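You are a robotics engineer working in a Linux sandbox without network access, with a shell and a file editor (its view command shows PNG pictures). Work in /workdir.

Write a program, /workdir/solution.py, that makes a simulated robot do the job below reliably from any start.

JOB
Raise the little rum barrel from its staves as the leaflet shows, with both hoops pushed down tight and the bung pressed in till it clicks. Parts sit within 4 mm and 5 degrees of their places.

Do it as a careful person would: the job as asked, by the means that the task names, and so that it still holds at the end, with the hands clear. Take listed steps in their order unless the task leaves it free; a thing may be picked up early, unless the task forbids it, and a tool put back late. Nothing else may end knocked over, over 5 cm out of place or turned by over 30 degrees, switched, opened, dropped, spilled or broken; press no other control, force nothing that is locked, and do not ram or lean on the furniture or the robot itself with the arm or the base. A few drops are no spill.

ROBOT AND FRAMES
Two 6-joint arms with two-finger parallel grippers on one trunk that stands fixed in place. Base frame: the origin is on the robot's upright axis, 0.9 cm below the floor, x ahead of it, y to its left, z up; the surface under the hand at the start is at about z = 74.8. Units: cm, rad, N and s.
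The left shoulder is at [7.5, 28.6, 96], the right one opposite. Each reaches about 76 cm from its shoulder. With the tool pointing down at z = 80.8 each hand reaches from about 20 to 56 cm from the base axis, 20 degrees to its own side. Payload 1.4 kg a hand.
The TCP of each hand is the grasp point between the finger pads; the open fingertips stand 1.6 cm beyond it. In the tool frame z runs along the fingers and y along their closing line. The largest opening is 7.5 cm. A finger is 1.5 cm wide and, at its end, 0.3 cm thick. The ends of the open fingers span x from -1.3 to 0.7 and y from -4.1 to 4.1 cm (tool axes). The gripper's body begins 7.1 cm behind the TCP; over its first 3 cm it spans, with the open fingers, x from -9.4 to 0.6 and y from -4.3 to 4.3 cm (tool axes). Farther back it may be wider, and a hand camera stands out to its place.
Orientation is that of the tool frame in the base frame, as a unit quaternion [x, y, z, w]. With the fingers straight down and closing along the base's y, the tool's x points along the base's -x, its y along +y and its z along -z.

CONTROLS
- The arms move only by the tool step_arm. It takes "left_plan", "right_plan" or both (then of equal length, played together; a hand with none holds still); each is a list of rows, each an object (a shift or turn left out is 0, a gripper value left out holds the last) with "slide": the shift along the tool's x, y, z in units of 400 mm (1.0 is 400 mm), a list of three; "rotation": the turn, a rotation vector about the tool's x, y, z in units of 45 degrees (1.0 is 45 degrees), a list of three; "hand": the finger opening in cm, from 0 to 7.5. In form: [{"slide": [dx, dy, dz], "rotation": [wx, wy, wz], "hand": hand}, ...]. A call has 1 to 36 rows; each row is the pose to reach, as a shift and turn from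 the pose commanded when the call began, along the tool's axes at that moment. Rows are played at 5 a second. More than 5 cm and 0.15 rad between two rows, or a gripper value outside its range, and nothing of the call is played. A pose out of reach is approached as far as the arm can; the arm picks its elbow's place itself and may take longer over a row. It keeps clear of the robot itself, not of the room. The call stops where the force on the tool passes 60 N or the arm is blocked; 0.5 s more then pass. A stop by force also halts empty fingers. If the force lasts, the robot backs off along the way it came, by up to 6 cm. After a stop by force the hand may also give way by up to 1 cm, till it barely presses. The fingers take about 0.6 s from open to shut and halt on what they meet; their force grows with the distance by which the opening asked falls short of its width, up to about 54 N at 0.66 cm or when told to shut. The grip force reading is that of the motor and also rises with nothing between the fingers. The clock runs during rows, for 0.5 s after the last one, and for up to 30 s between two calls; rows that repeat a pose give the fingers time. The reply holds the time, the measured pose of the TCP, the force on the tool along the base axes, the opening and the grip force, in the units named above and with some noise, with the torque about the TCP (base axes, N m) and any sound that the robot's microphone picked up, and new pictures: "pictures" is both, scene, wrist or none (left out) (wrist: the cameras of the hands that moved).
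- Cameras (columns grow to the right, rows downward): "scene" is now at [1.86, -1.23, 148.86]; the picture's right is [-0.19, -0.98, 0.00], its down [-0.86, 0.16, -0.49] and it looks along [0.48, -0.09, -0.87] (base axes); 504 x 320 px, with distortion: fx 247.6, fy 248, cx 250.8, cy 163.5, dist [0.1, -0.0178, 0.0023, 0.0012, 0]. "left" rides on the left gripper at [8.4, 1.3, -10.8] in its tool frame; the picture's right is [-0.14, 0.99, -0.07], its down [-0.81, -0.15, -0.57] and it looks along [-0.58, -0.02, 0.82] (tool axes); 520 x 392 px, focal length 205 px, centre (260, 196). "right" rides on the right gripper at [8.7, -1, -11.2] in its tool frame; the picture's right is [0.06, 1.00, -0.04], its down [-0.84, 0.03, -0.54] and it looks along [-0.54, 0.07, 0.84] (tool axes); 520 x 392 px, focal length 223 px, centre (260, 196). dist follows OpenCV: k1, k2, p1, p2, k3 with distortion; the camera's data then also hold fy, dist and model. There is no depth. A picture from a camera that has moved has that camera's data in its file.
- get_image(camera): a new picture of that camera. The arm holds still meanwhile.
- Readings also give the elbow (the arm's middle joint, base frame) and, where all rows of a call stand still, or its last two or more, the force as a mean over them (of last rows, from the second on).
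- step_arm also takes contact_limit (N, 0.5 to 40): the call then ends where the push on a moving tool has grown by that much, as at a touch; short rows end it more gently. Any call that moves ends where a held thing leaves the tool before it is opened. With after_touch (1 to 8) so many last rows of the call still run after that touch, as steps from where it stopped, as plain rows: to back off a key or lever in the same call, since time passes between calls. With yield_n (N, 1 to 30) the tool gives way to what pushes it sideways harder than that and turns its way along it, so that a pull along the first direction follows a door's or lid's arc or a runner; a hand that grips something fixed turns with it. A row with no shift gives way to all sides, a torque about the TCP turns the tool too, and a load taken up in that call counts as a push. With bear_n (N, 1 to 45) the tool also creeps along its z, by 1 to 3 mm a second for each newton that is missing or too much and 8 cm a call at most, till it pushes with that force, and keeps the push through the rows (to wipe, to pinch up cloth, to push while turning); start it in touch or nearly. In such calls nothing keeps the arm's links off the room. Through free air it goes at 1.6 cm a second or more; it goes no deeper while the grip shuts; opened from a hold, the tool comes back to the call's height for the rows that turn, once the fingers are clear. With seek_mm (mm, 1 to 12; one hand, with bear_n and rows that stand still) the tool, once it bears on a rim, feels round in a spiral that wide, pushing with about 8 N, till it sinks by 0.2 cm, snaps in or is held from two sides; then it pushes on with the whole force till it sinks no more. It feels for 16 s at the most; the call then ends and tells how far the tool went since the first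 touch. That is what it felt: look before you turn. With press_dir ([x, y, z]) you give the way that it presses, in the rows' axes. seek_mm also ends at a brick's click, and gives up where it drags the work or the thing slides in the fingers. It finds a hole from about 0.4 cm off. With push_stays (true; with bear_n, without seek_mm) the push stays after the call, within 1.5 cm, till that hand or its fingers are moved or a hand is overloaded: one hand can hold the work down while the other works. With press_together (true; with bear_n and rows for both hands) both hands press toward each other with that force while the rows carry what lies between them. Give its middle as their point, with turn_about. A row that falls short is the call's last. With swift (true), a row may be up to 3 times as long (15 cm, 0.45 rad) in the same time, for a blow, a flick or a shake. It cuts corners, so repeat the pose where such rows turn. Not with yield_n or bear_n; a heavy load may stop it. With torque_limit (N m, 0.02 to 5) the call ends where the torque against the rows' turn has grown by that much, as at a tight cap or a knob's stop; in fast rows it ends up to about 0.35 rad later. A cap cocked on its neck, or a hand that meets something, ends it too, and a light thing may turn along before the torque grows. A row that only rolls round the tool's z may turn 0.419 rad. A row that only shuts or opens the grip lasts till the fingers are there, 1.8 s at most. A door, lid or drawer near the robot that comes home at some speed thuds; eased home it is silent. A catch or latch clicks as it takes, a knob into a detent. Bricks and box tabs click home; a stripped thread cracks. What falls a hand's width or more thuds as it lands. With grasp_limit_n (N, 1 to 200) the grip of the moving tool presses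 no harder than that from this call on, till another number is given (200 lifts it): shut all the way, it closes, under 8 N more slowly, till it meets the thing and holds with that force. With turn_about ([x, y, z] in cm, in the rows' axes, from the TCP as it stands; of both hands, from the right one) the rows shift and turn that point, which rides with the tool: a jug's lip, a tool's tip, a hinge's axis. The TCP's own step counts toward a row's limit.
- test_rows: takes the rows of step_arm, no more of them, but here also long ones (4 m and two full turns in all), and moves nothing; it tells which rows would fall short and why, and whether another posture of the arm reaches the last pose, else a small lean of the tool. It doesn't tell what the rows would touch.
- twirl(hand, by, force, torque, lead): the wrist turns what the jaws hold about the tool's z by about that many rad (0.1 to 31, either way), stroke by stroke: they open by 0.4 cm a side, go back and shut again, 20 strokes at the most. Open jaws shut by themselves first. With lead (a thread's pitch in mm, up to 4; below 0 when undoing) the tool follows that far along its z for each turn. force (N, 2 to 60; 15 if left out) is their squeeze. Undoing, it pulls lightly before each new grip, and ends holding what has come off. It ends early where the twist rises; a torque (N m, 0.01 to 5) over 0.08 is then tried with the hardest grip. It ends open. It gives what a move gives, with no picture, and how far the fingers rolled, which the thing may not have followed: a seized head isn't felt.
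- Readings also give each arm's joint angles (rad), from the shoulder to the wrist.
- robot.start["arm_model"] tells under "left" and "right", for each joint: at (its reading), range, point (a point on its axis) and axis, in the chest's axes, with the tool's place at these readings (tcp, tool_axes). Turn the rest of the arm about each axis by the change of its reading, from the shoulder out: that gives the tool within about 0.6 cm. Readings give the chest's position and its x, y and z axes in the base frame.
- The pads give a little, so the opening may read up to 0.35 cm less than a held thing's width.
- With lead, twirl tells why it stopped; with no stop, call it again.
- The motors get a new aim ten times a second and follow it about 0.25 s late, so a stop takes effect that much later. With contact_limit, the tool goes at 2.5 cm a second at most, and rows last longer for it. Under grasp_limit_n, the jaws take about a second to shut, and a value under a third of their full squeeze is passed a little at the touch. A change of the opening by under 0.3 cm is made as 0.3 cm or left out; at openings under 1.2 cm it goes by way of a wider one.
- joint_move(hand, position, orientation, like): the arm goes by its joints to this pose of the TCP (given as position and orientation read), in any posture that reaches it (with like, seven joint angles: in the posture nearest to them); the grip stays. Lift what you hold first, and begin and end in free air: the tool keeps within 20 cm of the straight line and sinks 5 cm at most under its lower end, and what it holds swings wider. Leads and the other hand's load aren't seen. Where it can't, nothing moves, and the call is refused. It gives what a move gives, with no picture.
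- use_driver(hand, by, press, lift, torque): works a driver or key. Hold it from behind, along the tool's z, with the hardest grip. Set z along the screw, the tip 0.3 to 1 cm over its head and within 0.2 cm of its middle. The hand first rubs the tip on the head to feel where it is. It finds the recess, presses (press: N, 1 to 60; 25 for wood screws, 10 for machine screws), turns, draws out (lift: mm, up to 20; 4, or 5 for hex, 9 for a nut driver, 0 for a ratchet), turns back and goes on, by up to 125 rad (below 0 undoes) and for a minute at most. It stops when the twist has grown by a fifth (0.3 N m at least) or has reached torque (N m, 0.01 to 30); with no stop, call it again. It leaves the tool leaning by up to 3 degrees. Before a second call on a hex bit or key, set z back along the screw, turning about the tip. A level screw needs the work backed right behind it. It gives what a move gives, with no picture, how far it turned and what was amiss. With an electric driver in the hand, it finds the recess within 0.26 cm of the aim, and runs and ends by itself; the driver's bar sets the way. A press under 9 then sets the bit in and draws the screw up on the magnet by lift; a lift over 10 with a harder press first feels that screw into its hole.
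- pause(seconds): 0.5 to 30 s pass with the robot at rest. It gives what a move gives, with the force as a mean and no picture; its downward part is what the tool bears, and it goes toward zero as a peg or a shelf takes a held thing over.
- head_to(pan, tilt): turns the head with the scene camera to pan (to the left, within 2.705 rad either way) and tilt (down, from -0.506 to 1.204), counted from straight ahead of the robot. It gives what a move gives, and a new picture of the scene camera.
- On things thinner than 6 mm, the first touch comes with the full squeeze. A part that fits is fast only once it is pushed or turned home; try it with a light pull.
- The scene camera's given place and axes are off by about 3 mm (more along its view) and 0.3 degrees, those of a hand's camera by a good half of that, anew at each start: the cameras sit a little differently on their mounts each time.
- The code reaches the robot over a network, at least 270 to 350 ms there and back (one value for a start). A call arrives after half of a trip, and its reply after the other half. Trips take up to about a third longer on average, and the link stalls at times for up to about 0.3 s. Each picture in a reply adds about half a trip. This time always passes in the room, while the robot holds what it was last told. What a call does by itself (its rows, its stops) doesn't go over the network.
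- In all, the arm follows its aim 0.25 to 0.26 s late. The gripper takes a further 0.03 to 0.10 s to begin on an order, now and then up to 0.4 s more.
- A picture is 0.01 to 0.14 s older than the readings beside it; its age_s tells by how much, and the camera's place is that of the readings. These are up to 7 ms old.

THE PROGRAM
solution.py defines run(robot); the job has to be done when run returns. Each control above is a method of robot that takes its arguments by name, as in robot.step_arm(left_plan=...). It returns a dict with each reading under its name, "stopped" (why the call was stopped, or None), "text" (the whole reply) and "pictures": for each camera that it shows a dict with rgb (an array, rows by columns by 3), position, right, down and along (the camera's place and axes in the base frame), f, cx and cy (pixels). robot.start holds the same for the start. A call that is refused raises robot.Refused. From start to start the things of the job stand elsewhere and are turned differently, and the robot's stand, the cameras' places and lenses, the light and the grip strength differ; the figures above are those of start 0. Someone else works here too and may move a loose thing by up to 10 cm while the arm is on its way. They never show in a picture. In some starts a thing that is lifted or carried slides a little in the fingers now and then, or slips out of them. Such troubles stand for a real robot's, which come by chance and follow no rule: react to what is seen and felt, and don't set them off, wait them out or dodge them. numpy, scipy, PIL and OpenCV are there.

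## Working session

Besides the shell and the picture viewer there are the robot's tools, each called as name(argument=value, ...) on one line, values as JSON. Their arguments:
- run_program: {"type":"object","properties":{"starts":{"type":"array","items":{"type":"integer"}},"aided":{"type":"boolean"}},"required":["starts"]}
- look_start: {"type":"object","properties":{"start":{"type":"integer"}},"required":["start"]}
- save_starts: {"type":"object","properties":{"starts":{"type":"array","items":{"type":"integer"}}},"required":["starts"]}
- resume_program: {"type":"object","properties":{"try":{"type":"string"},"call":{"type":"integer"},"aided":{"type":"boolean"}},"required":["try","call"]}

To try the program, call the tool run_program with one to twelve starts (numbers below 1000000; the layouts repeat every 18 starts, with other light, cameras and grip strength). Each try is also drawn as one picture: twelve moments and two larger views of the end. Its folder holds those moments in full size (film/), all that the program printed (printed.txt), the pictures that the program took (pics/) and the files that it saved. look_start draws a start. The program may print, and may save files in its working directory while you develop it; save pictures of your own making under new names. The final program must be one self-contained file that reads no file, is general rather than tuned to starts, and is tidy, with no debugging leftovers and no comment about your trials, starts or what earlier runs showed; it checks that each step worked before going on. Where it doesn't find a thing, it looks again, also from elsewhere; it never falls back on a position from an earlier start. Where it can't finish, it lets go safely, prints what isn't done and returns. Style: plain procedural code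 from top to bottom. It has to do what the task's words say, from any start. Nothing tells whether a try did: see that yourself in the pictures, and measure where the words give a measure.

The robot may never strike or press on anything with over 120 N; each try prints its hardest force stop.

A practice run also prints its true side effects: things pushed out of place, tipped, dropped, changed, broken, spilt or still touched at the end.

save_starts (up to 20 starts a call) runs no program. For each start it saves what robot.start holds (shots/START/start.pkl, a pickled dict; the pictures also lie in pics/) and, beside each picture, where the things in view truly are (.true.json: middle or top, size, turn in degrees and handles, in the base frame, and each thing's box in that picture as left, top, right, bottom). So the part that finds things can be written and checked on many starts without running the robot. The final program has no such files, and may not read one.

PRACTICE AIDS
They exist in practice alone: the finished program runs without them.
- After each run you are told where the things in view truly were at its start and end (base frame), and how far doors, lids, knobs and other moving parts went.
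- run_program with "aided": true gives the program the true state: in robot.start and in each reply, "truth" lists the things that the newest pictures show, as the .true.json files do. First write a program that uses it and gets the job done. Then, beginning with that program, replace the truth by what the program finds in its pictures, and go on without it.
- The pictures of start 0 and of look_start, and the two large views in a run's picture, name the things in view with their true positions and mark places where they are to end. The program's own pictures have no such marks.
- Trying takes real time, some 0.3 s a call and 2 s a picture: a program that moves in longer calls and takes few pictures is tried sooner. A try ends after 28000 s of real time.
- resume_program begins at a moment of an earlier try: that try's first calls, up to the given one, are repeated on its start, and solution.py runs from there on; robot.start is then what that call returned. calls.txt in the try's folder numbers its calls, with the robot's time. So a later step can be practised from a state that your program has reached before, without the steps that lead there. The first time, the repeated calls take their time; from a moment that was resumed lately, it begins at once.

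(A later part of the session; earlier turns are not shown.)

```bash
cd /workdir && ls runs | tail -30 && cat src/9_job.py
```

```text
044_start78
044_start79
044_start80
044_start82
044_start83
044_start84
044_start85
044_start86
044_start89
045_start82
046_start100
046_start102
046_start105
046_start106
046_start91
046_start92
046_start93
046_start94
046_start95
046_start97
046_start98
046_start99
047_start102
047_start76
047_start83
047_start86
047_start92
047_start94
047_start98
047_start99


# ---------------------------------------------------------------- the job

SURVEY = np.array([[0.89, -0.14, 1.63, 1.3, 1.6, 0.88], [-0.44, -0.21, 2.13, 1.01, 0.9, 1.86], [-0.42, -0.06, 1.89, 1.3, 1.41, -0.33],
                   [0.9, 0.15, 1.86, 0.75, 2.32, -1.83], [0.64, 0.74, 0.84, 1.3, 1.79, -1.89], [0.05, 0.47, 1.28, 1.42, 1.98, -1.83],
                   [-0.31, 0.28, 1.4, 1.13, 1.53, -1.88], [-0.47, -0.24, 1.88, 0.93, 1.57, -1.68]])
MOST_TROUBLES = 11
BARREL_TOP = GROOVE_HEIGHT + 2 * STAVE_END
SEAT_HEIGHTS = {"wide hoop": 12.8, "head": 16.35, "small hoop": 16.39, "bung": 17.28}
PRESSED_AT = {"wide hoop": (6.35, 1.76), "head": (3.0, 0.78), "small hoop": (5.45, 1.48), "bung": (0, 2.8)}     # radius, height
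BUNG_FORCE = 48
FLEX = 0.03       # how far the fingertips give unknown to the motors, in cm per N
SPIRAL = spin(EZ, np.arange(19) * 1.1) @ shift(np.r_[np.linspace(0, 0.4, 18), 0]) @ spin(EZ, np.arange(19) * -1.1)


def get_bearings(w):
    views = []
    for hand in HANDS:
        set_command(w, hand, tool_pose(hand, PARKED))
    for hand in HANDS:
        for q in [*SURVEY, PARKED]:
            if set_command(w, hand, tool_pose(hand, q)):
                views.append(picture(w, hand))
    calibrate(w, views)
    find_table(w, views)
    find_size(w, views)
    find_things(w, views, KINDS)
    take_stock(w, views)
    dev_look(w, views)  # DEV
    say("stock", " ".join("%s:%s" % (t["kind"][:4], "LOST" if t["T"] is None else "%d" % (100 * t["support"])) for t in w["things"]))  # DEV


def look_around(w):
    """Looks over the table from fresh places, also at where missing things last were."""
    views = []
    missing = [thing["was"][:3, 3] for thing in w["things"] if thing["T"] is None and "was" in thing]
    for hand in HANDS:
        if w["arms"][hand]["held"]:
            continue
        scene, tour = scene_for(w, hand, 0), list((SURVEY + w["dice"].normal(0, 0.04, SURVEY.shape)))
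        for point in missing[:2]:
            q, cameras = viewpoints(w, hand, np.r_[point[:2], w["table"]], (34, 40), (0.9, 1.2))
            high = tool_pose(hand, q)[:, 2, 3] > w["table"] + 20
            tour += [first_clear(w, scene, q[high], cameras[high, :3, 3] @ way, 3) for way in (EX, -EX + EY, -EX - EY)]
        for q in tour:
            if q is not None and clearance(scene, q)[0] > 2.5 and attempt(w, travel, hand, q, 0):
                views.append(picture(w, hand))
        park(w, hand)
    take_stock(w, views)
    for thing in w["things"]:
        thing["sought"] += 1
    dev_look(w, views)  # DEV
    say("stock", " ".join("%s:%s" % (t["kind"][:4], "LOST" if t["T"] is None else "%d" % (100 * t["support"])) for t in w["things"]))  # DEV
    if the(w, "foot")["T"] is None:
        raise RuntimeError("no foot was found")
    note_seats(w)


def site_costs(w, sites):
    """For each of these sites of the foot: how awkward its farthest slot and the barrel's top are for the hands."""
    grips = grips_for(w, "oak stave")
    tools = stave_seat(w, np.arange(0, 8, 0.5), 4.5, 1.5)[:, None] @ grips["T"][by_upper_end(grips) & (grips["slide"] == 0)]
    tools = shift(*sites.T, w["table"])[:, None, None] @ tools
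    room = np.max([postures(w, hand, tools)[1] for hand in HANDS], (0, 3)).min(1)
    return 1.2 / room.clip(0.01) + 0.1 * norm(sites - [38, 0]) + 0.6 * (sites[:, 0] - 43).clip(0)


def slide_foot(w, site, turns):
    """Slides the foot by its band along the table to a site, and turns it by one of these angles on the way."""
    foot, grips, options = the(w, "foot"), grips_for(w, "foot"), []
    shares = np.linspace(0, 1, 8)
    ways = shift(*np.outer(site - foot["T"][:2, 3], shares))[:, None] @ foot["T"] @ spin(EZ, np.outer(shares, turns))
    for hand in HANDS:
        q, room = postures(w, hand, ways[:, None] @ grips["T"][:, None])
        room = room[1:].min(0) * (abs(np.diff(q, axis=0)).max((0, -1)) < 0.5)
        onward = np.where(room.max(1) > 0.03, 0.1 / room.max(1).clip(0.03), np.inf)
        scene = scene_for(w, hand, 1.5, [foot], alone=True)
        for stage in q[1::2, np.arange(len(room)), room.argmax(1)]:
            onward = with_air(scene, stage, onward, 0.3)
        costs, openings = taking_costs(w, hand, foot, grips, onward)
        options.append((costs.min(), hand, costs.argmin(), openings[costs.argmin()], room[costs.argmin()].argmax()))
    cost, hand, number, opening, turn = min(options)
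    say("slide foot", foot["T"][:2, 3], site, turns[turn], hand, cost)  # DEV
    if np.isinf(cost):
        free_up(w, foot, site)
        raise RuntimeError("no hand could slide the foot")
    foot["missed"].append(foot["T"] @ grips["T"][number])
    approach(w, hand, foot, grips["T"][number], opening)
    close_on(w, hand, foot, grips, number)
    try:
        glide(w, hand, *shift(0, 0, 0.2) @ ways[:, turn] @ inverse(w["arms"][hand]["grip"]), step=0.4)
        steer(w, hand, {"T": pose()}, ways[-1, turn], [hand], 0.7, 2, 2)
        bear(w, hand, -3 * EZ, tool(w, hand))
    finally:
        if holder(w, foot):
            let_go(w, hand, 1.5)
    look(w, hand, reaches=(12, 7, 4, 2))
    park(w, hand)
    confirm(w, foot)


def place_foot(w):
    """Stands the foot where the hands reach all round it, with nothing lying on it."""
    foot, sites = the(w, "foot"), np.transpose(grid(np.arange(30, 50.1, 1.0), np.arange(-16, 16.1, 1.0)))
    awkward = site_costs(w, sites) + 99 * (inside_table(w, sites) < 10)
    for _ in range(10):
        others, here = known(w, foot), foot["T"][:2, 3]
        gaps = np.array([plan_of(w, [other]).query(np.linspace(here, sites, 6))[0] - 8.3 * w["size"] for other in others])
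        on_it = gaps[:, 0, 0] < [-1.8 if hull(w, other)[:, 2].max() < w["table"] + 3.5 else -0.3 for other in others]
        met = (gaps[:, -1] < 0.7) | (gaps.min(1) < np.minimum(gaps[:, 0] - 0.15, 0.4))
        bother = np.array([1.5 + 3 * upright(other, other["T"]) if other["kind"] in PARTS else 99 for other in others])
        costs = awkward + bother @ met + 0.2 * (2.5 - gaps[:, -1]).clip(0, 1.8).sum(0)
        moving = costs.min() < site_costs(w, here[None])[0] - 1.3
        site = sites[costs.argmin()] if moving else here
        in_way = [other for other, hit in zip(others, on_it | moving & met[:, costs.argmin()]) if hit and other["kind"] in PARTS]
        say("site", site, [t["kind"] for t in in_way])  # DEV
        if in_way:
            move_part(w, in_way, site)
        elif moving:
            slide_foot(w, site, np.linspace(-0.9, 0.9, 7))
        else:
            return
    raise RuntimeError("no room for the foot")


def move_part(w, things, site):
    """Lays the handiest of these parts aside. Where it can't be taken yet, does one thing toward that."""
    thing = min(things, key=lambda thing: len(burden(w, thing)) * 99 + min(ease_of_taking(w, thing), 50))
    if at_hand(w, thing):
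        set_down(w, thing, free_places(w, thing, site))
    elif not free_up(w, thing, site):
        raise RuntimeError("no way to get at the %s" % thing["kind"])


def gather_parts(w):
    """Brings nearer the parts that no hand could take with the barrel standing in the way."""
    while w["gathered"] < 6:
        foot = the(w, "foot")["T"]
        later = w | {"things": w["things"] + [{"kind": "tap stave", "T": foot @ stave_seat(w, slot, out=0.5)} for slot in range(8)]}
        hard = [thing for thing in loose(w, *PARTS) if ease_of_taking(later, thing, neighbours(w, thing)) > 9]
        if not hard:
            return
        w["gathered"] += 1
        move_part(w, hard, foot[:2, 3])


def band_view(w, slot):
    """A low, close picture of the foot's band at this slot, if a hand can take one."""
    frame = the(w, "foot")["T"] @ spin(EZ, slot * EIGHTH) @ shift(6 * w["size"], 0, 3.5 * w["size"])
    point, options = frame[:3, 3], []
    for hand in HANDS:
        scene = scene_for(w, hand, 0, alone=True)
        q, cameras = viewpoints(w, hand, point, (13, 15, 18, 22), (0.2, 0.35, 0.5, 0.65))
        sight = cameras[:, :3, 3] - point
        cost = norm(sight) / 15 - 3 * unit(sight) @ frame[:3, 0] + w["dice"].uniform(0, 0.2, len(q))
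        cost += sum(np.isfinite(scene["points"].query(point + far * unit(sight), distance_upper_bound=0.8)[0]) for far in range(3, 13))
        best = first_clear(w, scene, q, cost, 2)
        if best is not None:
            options.append((cost[norm(q - best).argmin()], hand, best))
    cost, hand, q = min(options, key=lambda option: option[0], default=(np.inf, None, None))
    say("band view", slot, cost, hand)  # DEV
    if cost > 0.5:
        return []
    park(w, OTHER[hand])
    travel(w, hand, q, 0)
    views = look(w, hand, reaches=(12, 7, 4, 2))
    confirm(w, the(w, "foot"))
    return views


def rivet_scores(w, view):
    """For each half degree round the foot: how clearly the view shows two bright dots side by side on its band."""
    bearing, z = np.meshgrid(np.radians(np.arange(0, 360, 0.5)), np.arange(3.1, 4.3, 0.05))
    radius, foot = np.interp(z, [GROOVE_HEIGHT, BAND_HEIGHT], [5.72, 6.29]), the(w, "foot")["T"]
    points = w["size"] * np.stack([radius * np.cos(bearing), radius * np.sin(bearing), z], -1)
    ahead = apply(inverse(view["T"]) @ foot @ spin(EZ, -yaw_of(foot)), points)
    spots = pixels(view, ahead)
    depth, _ = first_hits(view, faces_in_view(w, view, known(w)), spots[::7].reshape(-1, 2))
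    seen = (depth.reshape(4, -1) > ahead[::7, :, 2] - 0.4).all(0) & sample(view["clear"], spots).all(0)
    band = gaussian_filter(tones(sample(view["smooth"], spots))[..., 0], 1.5, mode=("nearest", "wrap"))
    around = [np.roll(band, np.round(7 * way[:2]).astype(int), (0, 1)) for way in spin(EZ, np.arange(8) * EIGHTH)[:, 0]]
    dots = (band - np.sort(around, 0)[-3])[7:-7]
    pairs = np.minimum(np.roll(dots, 7, 1), np.roll(dots, -8, 1)).max(0) * minimum_filter1d(seen, 45, mode="wrap")
    return np.clip(pairs - 0.02, 0, 0.2)


def find_rivets(w):
    """Counts the foot's slots from the one over the rivets of its band. Where they can't be seen, turns the foot."""
    foot, scores = the(w, "foot"), np.zeros(720)
    for slot in range(8):
        for view in band_view(w, slot) if scores.max() < 0.14 else ():
            scores += gaussian_filter(rivet_scores(w, view), 2, mode="wrap")
    say("rivets", scores.max() * 100, 100 * np.roll(scores, 30 - scores.argmax())[60:].max())  # DEV
    if scores.max() < 0.015 + 2 * np.roll(scores, 30 - scores.argmax())[60:].max():
        if not burden(w, foot):
            slide_foot(w, foot["T"][:2, 3], [1.3, 1.6, 1.9])
        raise RuntimeError("the foot's rivets were not to be seen")
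    foot["T"] = foot["T"] @ spin(EZ, np.radians(scores.argmax() / 2) - yaw_of(foot["T"]))
    say("rivets off by", [(t['yaw'] - 90 - np.degrees(yaw_of(foot["T"])) + 180) % 360 - 180 for t in DEV["truth"] if t["name"] == "barrel foot"])  # DEV
    foot["seat"] = "foot"
    note_seats(w)


def ready_foot(w):
    lay_aside(w)
    place_foot(w)
    gather_parts(w)
    find_rivets(w)


def note_seats(w):
    """Notes which staves stand in which slots of the foot. A foot that was lost takes its turn from the tap stave in it."""
    foot = the(w, "foot")
    for thing in sorted(known(w), key=lambda thing: thing["kind"] != "tap stave"):
        if upright(thing, thing["T"]) and not holder(w, thing):
            marks = w["size"] * LEADING_POINTS[thing["kind"]]
            leading = thing["kind"] == "tap stave" and foot["seat"] is None
            x, y = (inverse(foot["T"]) @ thing["T"])[:2, 3]
            seats = foot["T"] @ stave_seat(w, np.array([np.arctan2(y, x) / EIGHTH]) if leading else np.arange(8))
            miss = norm(apply(seats, marks) - apply(thing["T"], marks)).max(1)
            thing["seat"] = int(miss.argmin()) if miss.min() < 0.65 and thing["T"][2, 2] > 0.97 else None
            if leading and thing["seat"] == 0:
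                foot.update(T=foot["T"] @ spin(EZ, np.arctan2(y, x)), seat="foot")


def stave_seat(w, slot, height=0.0, out=0.0, lean=0.0, aside=0.0):
    """In the foot's frame: a stave in its slot, or with its lower end so far from there."""
    heel = w["size"] * np.array([-1.1, 0, -STAVE_END])
    return (spin(EZ, slot * EIGHTH) @ shift(w["size"] * STAVE_RADIUS + heel[0] + out, aside, w["size"] * GROOVE_HEIGHT + height)
            @ spin(EY, lean) @ shift(*-heel))


def take_posts(w, hand, first, last, point, facing, opening=None):
    """Takes a hand to the first of the poses that it is to work in, and the other to watch the point; all in the foot's frame."""
    foot = the(w, "foot")
    working = joints_for(hand, foot["T"] @ np.array([first, last]))
    park(w, OTHER[hand])
    travel(w, hand, working[0], opening)
    watch(w, OTHER[hand], apply(foot["T"], point), working, foot["T"][:3, :3] @ facing)
    views = look(w, *HANDS, reaches=(12, 7, 4, 2))
    confirm(w, foot)
    return views


def bring(w, things, places, point, facing=0 * EX):
    """Holds one of these like things over one of these places in the foot's frame. Gives hand, thing and place."""
    hand, number = fetch(w, things, the(w, "foot")["T"] @ places)
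    thing, in_hand = w["arms"][hand]["held"], w["arms"][hand]["grip"]
    views = take_posts(w, hand, hovering(thing, places[number]) @ inverse(in_hand), places[number] @ inverse(in_hand), point, facing)
    if thing["support"] < 0.7:
        views = relocate(w, thing, slipped(w, thing), *HANDS)
    confirm(w, thing)
    if study_staves(w, views, [thing]):
        raise RuntimeError("the stave in hand is the wrong one or the wrong way round")
    snap(w, "over")  # DEV
    return hand, thing, places[number]


def raise_stave(w, slot):
    foot, seat = the(w, "foot"), stave_seat(w, slot)
    things = loose(w, STAVES[slot == 0])
    astray = [thing for thing in things if norm(thing["T"][:2, 3] - foot["T"][:2, 3]) < 8 or holder(w, thing)]
    hand, thing, _ = bring(w, astray or things, seat[None], apply(seat, -3 * EZ), seat[:3, 0])
    steer(w, hand, foot, stave_seat(w, slot, 3.6, 1.0, 0.04), HANDS, 0.2)
    steer(w, hand, foot, stave_seat(w, slot, 3.3, 0.25, 0.04), HANDS, 0.12)
    for out in (0.13, 0.3, 0.5, 0.7):      # the band guides it past the edge of the foot's middle
        steer(w, hand, foot, stave_seat(w, slot, 1.7, out, 0.03), HANDS, out)
        steer(w, hand, foot, stave_seat(w, slot, 0.7, out, 0.02), HANDS, 0.1 + out, 2, 1.2)
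        steer(w, hand, foot, stave_seat(w, slot, -0.2, out / 2 - 0.1, 0.01), HANDS, 0.2 + out, 2, 2)
        for push in (2, 4):
            if (thing["T"] - foot["T"] @ seat)[2, 3] > 0.35:
                say("wiggle", (inverse(foot["T"] @ seat) @ thing["T"])[2, 3])  # DEV
                work_in(w, hand, 2 * out * seat[:3, 0] - push * EZ, *seat @ SPIRAL)
< truncated lines 306-320 >
...r the bung in its place, or so far above it."""
    return shift(0, 0, w["size"] * SEAT_HEIGHTS[kind] + rise) @ spin(EZ, yaw)


def off_seat(w, thing):
    """How far a hoop, the head or the bung is above its place, how far beside it, and how much it is tilted."""
    T = inverse(the(w, "foot")["T"] @ seat_of(w, thing["kind"])) @ thing["T"]
    say("  off seat", thing["kind"], T[2, 3], T[:2, 3], np.degrees(T[:2, 2]), thing["support"])  # DEV
    return T[2, 3], norm(T[:2, 3]), norm(T[:2, 2])


def on_the_way_down(w, kind, height, T):
    """Poses, level, tilted or cocked and turned as this one, of a part between its place on the barrel and this height above it."""
    foot = the(w, "foot")["T"]
    stage, bearing = grid(np.arange(6), np.arange(0, 6.2, 1.05))
    rise = height * np.array([0, 0.25, 0.5, 0.75, 1, 0.25])[stage]
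    tilt = np.where(stage < 5, np.minimum(rise, height - rise) / 6, 0.28)
    poses = foot @ seat_of(w, kind, rise, bearing) @ spin(EY, tilt) @ spin(EZ, yaw_of(inverse(foot) @ T) - bearing)
    return poses[(tilt > 0) | (bearing == 0)]


def find_on_barrel(w, thing):
    """Finds a part that may have sunk or tilted on its way down to its place."""
    relocate(w, thing, [thing["T"], *on_the_way_down(w, thing["kind"], off_seat(w, thing)[0], thing["T"])], *HANDS)
    confirm(w, thing, 0.45 if thing["kind"] in HOOPS else 0.35)


def plan_press(w, thing, pressed, berth):
    """The hand and its pose, in the foot's frame, for pressing a part where it stands high, away from the sides just pressed.
    Near the staves' tops the fingers keep further out by the berth. On the bung they stand as square as they can."""
    foot, (radius, height) = the(w, "foot")["T"], w["size"] * np.array(PRESSED_AT[thing["kind"]])
    bearing, lean, slant, yaw = grid(np.arange(0, 6.2, 0.26), [-0.1, 0, 0.1, 0.2], np.arange(-0.45, 0.5, 0.15), np.arange(-0.9, 1, 0.3))
    out = spin(EZ, bearing)[:, :3, 0]
    now = inverse(foot) @ thing["T"]
    spots = now[:3, 3] + height * now[:3, 2] + radius * (out - np.outer(out @ now[:3, 2], now[:3, 2]))
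    spots += out * np.interp(w["size"] * BARREL_TOP - spots[:, 2:], [0.8, 2.3], [berth, 0])
    tools = shift(*spots.T) @ spin(EZ, bearing) @ spin(EY, np.pi + lean) @ spin(EX, slant) @ spin(EZ, yaw) @ shift(0, 0, -FINGERTIP)
    used = sum(weight * out @ side for weight, side in zip((0.6, 0.4), pressed[::-1]))
    own = 3 * abs(lean - 0.03) + 4 * slant ** 2 + 0.7 * yaw ** 2 + (used - 5 * spots[:, 2]) / (np.ptp(spots[:, 2]) + 0.4)
    if thing["kind"] == "bung":
        own = abs(tools[:, 2, :2]) @ [30, 10] + w["dice"].uniform(0, len(pressed), len(tools))
        tools = tools @ shift(*np.clip(tools[:, 2, :2] * [3, 1], -0.5, 0.5).T)
    options = []
    for hand in HANDS:
        costs, q = reach_costs(w, hand, 0.06, *(foot @ shift(0, 0, up) @ tools for up in (0, -1.5, 3)))
        costs = with_air(scene_for(w, hand, 0, [thing], alone=True), q, costs + own, -0.6)
        options.append((costs.min(), hand, tools[costs.argmin()], out[costs.argmin()]))
    cost, *plan = min(options, key=lambda option: option[0])
    if np.isinf(cost):
        raise RuntimeError("no hand can press on the %s" % thing["kind"])
    return plan


def press(w, thing, force, pressed, berth=0.0, enough=-0.7):
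    """Presses a part down with the shut fingertips, and notes the side. Gives how far short of its place the tips stayed.
    It ends early when that is down to enough."""
    foot = the(w, "foot")
    hand, place, side = plan_press(w, thing, pressed, berth)
    say("press", thing["kind"], hand, foot["T"][:3, :3] @ side, (foot["T"] @ place)[:3, 2], berth)  # DEV
    pressed.append(side)
    take_posts(w, hand, shift(0, 0, 3) @ place, place, place[:3, 3] * [0.5, 0.5, 1] - 2 * EZ, side, 0)
    steer(w, hand, foot, shift(0, 0, 1.8) @ place, HANDS, 0.25, 2)
    steer(w, hand, foot, shift(0, 0, 0.7) @ place, HANDS, 0.15, 3, 1)
    glide(w, hand, foot["T"] @ shift(0, 0, -0.3) @ place, step=0.3)
    for push in (2, 4, 6, 9, *range(force % 6 + 12, force + 1, 6)):
        push_down(w, hand, foot["T"] @ place, push, 0.2 * (thing["kind"] == "bung" and push > 15))
        tip = apply(inverse(foot["T"] @ seat_of(w, thing["kind"])) @ tool(w, hand), FINGERTIP * EZ)
        short = tip[2] - w["size"] * PRESSED_AT[thing["kind"]][1] + FLEX * push
        say("  tip", push, norm(tip[:2]), short)  # DEV
        if short < enough or w["clicked"] and thing["kind"] == "bung":
            break
    ease_off(w, hand)
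    glide(w, hand, shift(0, 0, 4) @ tool(w, hand))
    find_on_barrel(w, thing)
    return short


def high_side(w, thing):
    """How far the highest side of a hoop or of the head is above its place."""
    rise, _, tilt = off_seat(w, thing)
    return rise + tilt * PRESSED_AT[thing["kind"]][0]


def riding(w, hoop):
    """Whether a side of the hoop rests on the staves' tops."""
    return high_side(w, hoop) > w["size"] * (BARREL_TOP - SEAT_HEIGHTS[hoop["kind"]]) - 0.15


def fit_hoop(w, kind):
    """Lays a hoop over the staves and drives it down, side after side."""
    foot, thing, pressed, berth = the(w, "foot"), the(w, kind), [], 0.35 * (kind == "wide hoop")
    if holder(w, thing) or off_seat(w, thing)[1] > 1.5 or riding(w, thing) and at_hand(w, thing):
        hand, _, place = bring(w, [thing], shift(0, 0, w["size"] * BARREL_TOP - 0.5) @ spin(EZ, np.arange(0, 6.2, 0.26)), BARREL_TOP * EZ)
        for height, within in ((1.6, 0.3), (0.8, 0.12), (0.3, 0.3), (0, 0.4)):
            steer(w, hand, foot, shift(0, 0, height) @ place, HANDS, within, 3)
        for push in (4, 8, 12) if kind == "small hoop" else ():
            work_in(w, hand, -push * EZ, *place @ SPIRAL[:None if riding(w, thing) else 1])
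        let_go(w, hand)
        find_on_barrel(w, thing)
        snap(w, "laid on")  # DEV
    while len(pressed) < 3 or high_side(w, thing) > 0.3:
        if len(pressed) >= (3 if riding(w, thing) else 10):
            raise RuntimeError("the %s would not go down" % kind)
        before = high_side(w, thing)
        barely_on = kind == "small hoop" and before > 0.9      # a full press would cock it onto the staves' tops
        short = press(w, thing, 25 if len(pressed) < 4 else 38, pressed, berth, before - 0.45 if barely_on else -0.7)
        if high_side(w, thing) > max(before - 0.4, 1.5):
            berth += 0.15 if short > 2.8 else -0.1
        snap(w, "pressed")  # DEV
    thing["seat"] = kind


def work_in(w, hand, push, *places):
    """Moves what the hand holds over these places while it pushes so, all in the foot's frame, and looks."""
    foot = the(w, "foot")["T"]
    bear(w, hand, foot[:3, :3] @ push, *foot @ places @ inverse(w["arms"][hand]["grip"]))
    check_hold(w, hand)
    look(w, *HANDS)
    w["arms"][hand]["held"]["kind"] in STAVES or off_seat(w, w["arms"][hand]["held"])  # DEV


def fit_head(w):
    """Dips one edge of the head between the staves, slides it home against them, and levels it onto their ledge."""
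    foot, thing, pressed = the(w, "foot"), the(w, "head"), []
    if holder(w, thing) or abs(off_seat(w, thing)[0]) > 0.9:
        hand, _, seat = bring(w, [thing], seat_of(w, "head", 0, np.arange(8) * EIGHTH), BARREL_TOP * EZ)
        steer(w, hand, foot, seat @ shift(-0.6, 0, 2.7) @ spin(EY, HEAD_DIP), HANDS, 0.15, 3)
        steer(w, hand, foot, seat @ shift(-0.6, 0, 1.9) @ spin(EY, HEAD_DIP), HANDS, 0.25, 2)
        work_in(w, hand, -3 * EZ, seat @ shift(-0.6) @ spin(EY, HEAD_DIP))
        wiggle = shift(0, 0.3 * np.array([0, 1, -1, 1, -1, 0])) @ spin(EZ, 0.04 * np.array([0, 1, 1, -1, -1, 0]))
        for tilt in (HEAD_DIP, 0.12, 0.05, 0):
            work_in(w, hand, 7 * tilt * seat[:3, 0] - 4 * EZ, *seat @ shift(2 * tilt) @ wiggle @ spin(EY, tilt))
        for push in (6, 9, 12):
            if off_seat(w, thing)[0] > 0.3:
                work_in(w, hand, -push * EZ, *seat @ SPIRAL)
        work_in(w, hand, -EZ, seat)
        let_go(w, hand)
        find_on_barrel(w, thing)
    for _ in range(3):
        rise, aside, tilt = off_seat(w, thing)
        if rise + 4 * tilt < 0.35 and aside < 0.5:
            thing["seat"] = "head"
            return
        press(w, thing, 15, pressed)
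    raise RuntimeError("the head would not go in")


def insert_bung(w):
    """Feels the bung into the head's hole, and pushes it in till it stands there."""
    foot, thing = the(w, "foot"), the(w, "bung")
    hand, _, seat = bring(w, [thing], seat_of(w, "bung", 1.0, np.arange(0, 6.2, 0.26)), BARREL_TOP * EZ)
    for height, within in ((1.4, 0.2), (0.6, 0.08), (0.2, 0.2)):
        seat[:2, 3] = apply(inverse(foot["T"]) @ the(w, "head")["T"], 2.2 * EZ)[:2]
        steer(w, hand, foot, shift(0, 0, height) @ seat, HANDS, within, 3)
    w["clicked"] = False
    for push in (3, 4, 6, 8):
        work_in(w, hand, -push * EZ, *seat @ SPIRAL[:1 if push == 3 else None])
        if off_seat(w, thing)[0] < 1.2 * w["size"] and norm((inverse(foot["T"] @ seat) @ thing["T"])[:2, 3]) < 0.25:
            break
    else:
        raise RuntimeError("the bung did not find its hole")
    snap(w, "bung in")  # DEV
    for push in (9, 13):
        work_in(w, hand, -push * EZ, seat)
    let_go(w, hand)
    find_on_barrel(w, thing)
    snap(w, "bung stands")  # DEV


def drive_bung(w):
    """Grips the standing bung high on its cap, with the wrist right above it, sets it straight and pushes till it clicks."""
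    foot, thing, options = the(w, "foot"), the(w, "bung"), []
    grips = grip_family(np.tile(2.6 * w["size"] * EZ, (24, 1)), spin(EZ, np.arange(24) * np.pi / 24) @ END_FOR_END,
                        np.arange(-0.3, 0.35, 0.06), [0.65], 2.52 * w["size"])
    now = inverse(foot["T"]) @ thing["T"]
    straight = shift(*apply(now, EZ) - EZ) @ spin(EZ, yaw_of(now))
    for hand in HANDS:
        costs, q = reach_costs(w, hand, 0.03, *(foot["T"] @ T @ grips["T"] for T in (straight, now, shift(0, 0, 3) @ now)))
        costs += [20 * norm(strain(w, hand, posture, -BUNG_FORCE * EZ)[3:]) for posture in q]
        options.append((costs.min(), hand, costs.argmin()))
    cost, hand, number = min(options)
    say("drive", options, (foot["T"] @ straight @ grips["T"][number])[:3, 2])  # DEV
    if np.isinf(cost):
        raise RuntimeError("no hand can grip the bung")
    grip = grips["T"][number]
    take_posts(w, hand, shift(0, 0, 3) @ now @ grip, now @ grip, BARREL_TOP * EZ, 0 * EX, 3.8)
    steer(w, hand, thing, shift(0, 0, 1.5) @ grip, HANDS, 0.25, 2)
    steer(w, hand, thing, grip, HANDS, 0.12, 3)
    close_on(w, hand, thing, grips, number)
    place = foot["T"] @ straight @ inverse(w["arms"][hand]["grip"])
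    try:
        for push in range(BUNG_FORCE % 5, BUNG_FORCE + 1, 5):
            if not w["clicked"]:
                push_down(w, hand, place, push)
                dev_bung(w, hand)  # DEV
    finally:
        if holder(w, thing):
            let_go(w, hand, 1.0)
    find_on_barrel(w, thing)


def fit_bung(w):
    thing, pressed = the(w, "bung"), []
    if holder(w, thing) or max(off_seat(w, thing) * np.array([0.8, 2, 5])) > 1:
        insert_bung(w)
    while not w["clicked"] or off_seat(w, thing)[0] > 0.45:
        if len(pressed) == 3:
            raise RuntimeError("the bung did not click home")
        press(w, thing, 50, pressed)
    thing["seat"] = "bung"


def withdraw(w, hand):
    """Backs the hand off the straight way that gives it the most air, and parks it."""
    if w["arms"][hand]["push"].any():
        ease_off(w, hand)
    scene, start = scene_for(w, hand), tool(w, hand)
    if clearance(scene, joints(w, hand))[0] < 1:
        ways = unit(np.array([EZ, -start[:3, 2], EZ - start[:3, 2], EZ - EX]))
        q = joints_for(hand, shift(*np.transpose(np.arange(1, 6)[:, None, None] * ways)) @ start)
        q = q.clip(JOINT_LOW + scene["misread"], JOINT_HIGH + scene["misread"])
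        follow(w, hand, q[clearance(scene, q).reshape(len(ways), -1).clip(max=1).sum(1).argmax()])
    park(w, hand)


def lay_aside(w, keep=(), anyhow=False):
    """Empties the hands of all but these things; anyhow, as they hang in the fingers."""
    for arm in w["arms"].values():
        if arm["held"] and not any(arm["held"] is thing for thing in keep):
            turn = (spin(EY, np.pi - 0.5) @ arm["grip"])[:3, :3] if anyhow else None
            set_down(w, arm["held"], free_places(w, arm["held"], site_of(w), turn))


def recover(w, kind, troubles):
    """Before a step that needs such a part: clears the hands away, and looks for what is missing or may have moved."""
    for hand in sorted(HANDS, key=lambda hand: bool(w["arms"][hand]["held"])):
        withdraw(w, hand)
    if troubles % 3 == 0 < troubles:
        lay_aside(w, (), troubles > 3)
    unsought = any(thing["T"] is None and thing["sought"] < 2 for thing in w["things"])
    if unsought or troubles % 2 == 0 < troubles or the(w, "foot")["T"] is None or not loose(w, kind):
        look_around(w)
    if not loose(w, kind) and steps_left(w)[0][1] == kind:
        raise RuntimeError("no %s was found" % kind)


def steps_left(w):
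    """The steps still to do, in the leaflet's order: what each is called, the part that it needs, and how it is done."""
    steps = {"foot": ("foot", "foot", ready_foot)}
    steps |= {slot: ("stave %d" % (slot + 1), STAVES[slot == 0], raise_stave, slot) for slot in range(8)}
    for kind, *how in (("wide hoop", fit_hoop, "wide hoop"), ("head", fit_head), ("small hoop", fit_hoop, "small hoop"), ("bung", fit_bung)):
        steps[kind] = (kind, kind, *how)
    return [step for seat, step in steps.items() if not any(thing["seat"] == seat for thing in w["things"])]


def attempt(w, step, *details):
    """Tells whether the step went through without a trouble."""
    try:
        step(w, *details)
    except Exception as trouble:
        say(traceback.format_exc()) if not isinstance(trouble, RuntimeError) else 0  # DEV
        say("TROUBLE", trouble, traceback.format_exc().count("File"), [l.split()[-1] for l in traceback.format_exc().split("\n") if "File" in l])  # DEV
        print("Trouble:", trouble)
        return False
    return True


def build(w):
    """Does the steps in their order. A step that runs into trouble is begun anew from what is then seen."""
    troubles = 0
    for _ in range(80):
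        if not steps_left(w) or troubles > MOST_TROUBLES:
            return
        name, kind, *how = steps_left(w)[0]
        snap(w, "step " + name)  # DEV
        if attempt(w, recover, kind, troubles) and (steps_left(w)[0][0] != name or attempt(w, *how)):
            troubles = 0
        else:
            troubles += 1


def run(robot):
    w = new_world(robot)
    if any(attempt(w, get_bearings) for _ in range(3)):
        build(w)
        any(attempt(w, lay_aside, (), number > 0) for number in range(4))
        for hand in HANDS * 2:
            attempt(w, withdraw, hand)
    if steps_left(w):
        print("Not done:", ", ".join(step[0] for step in steps_left(w)))
```

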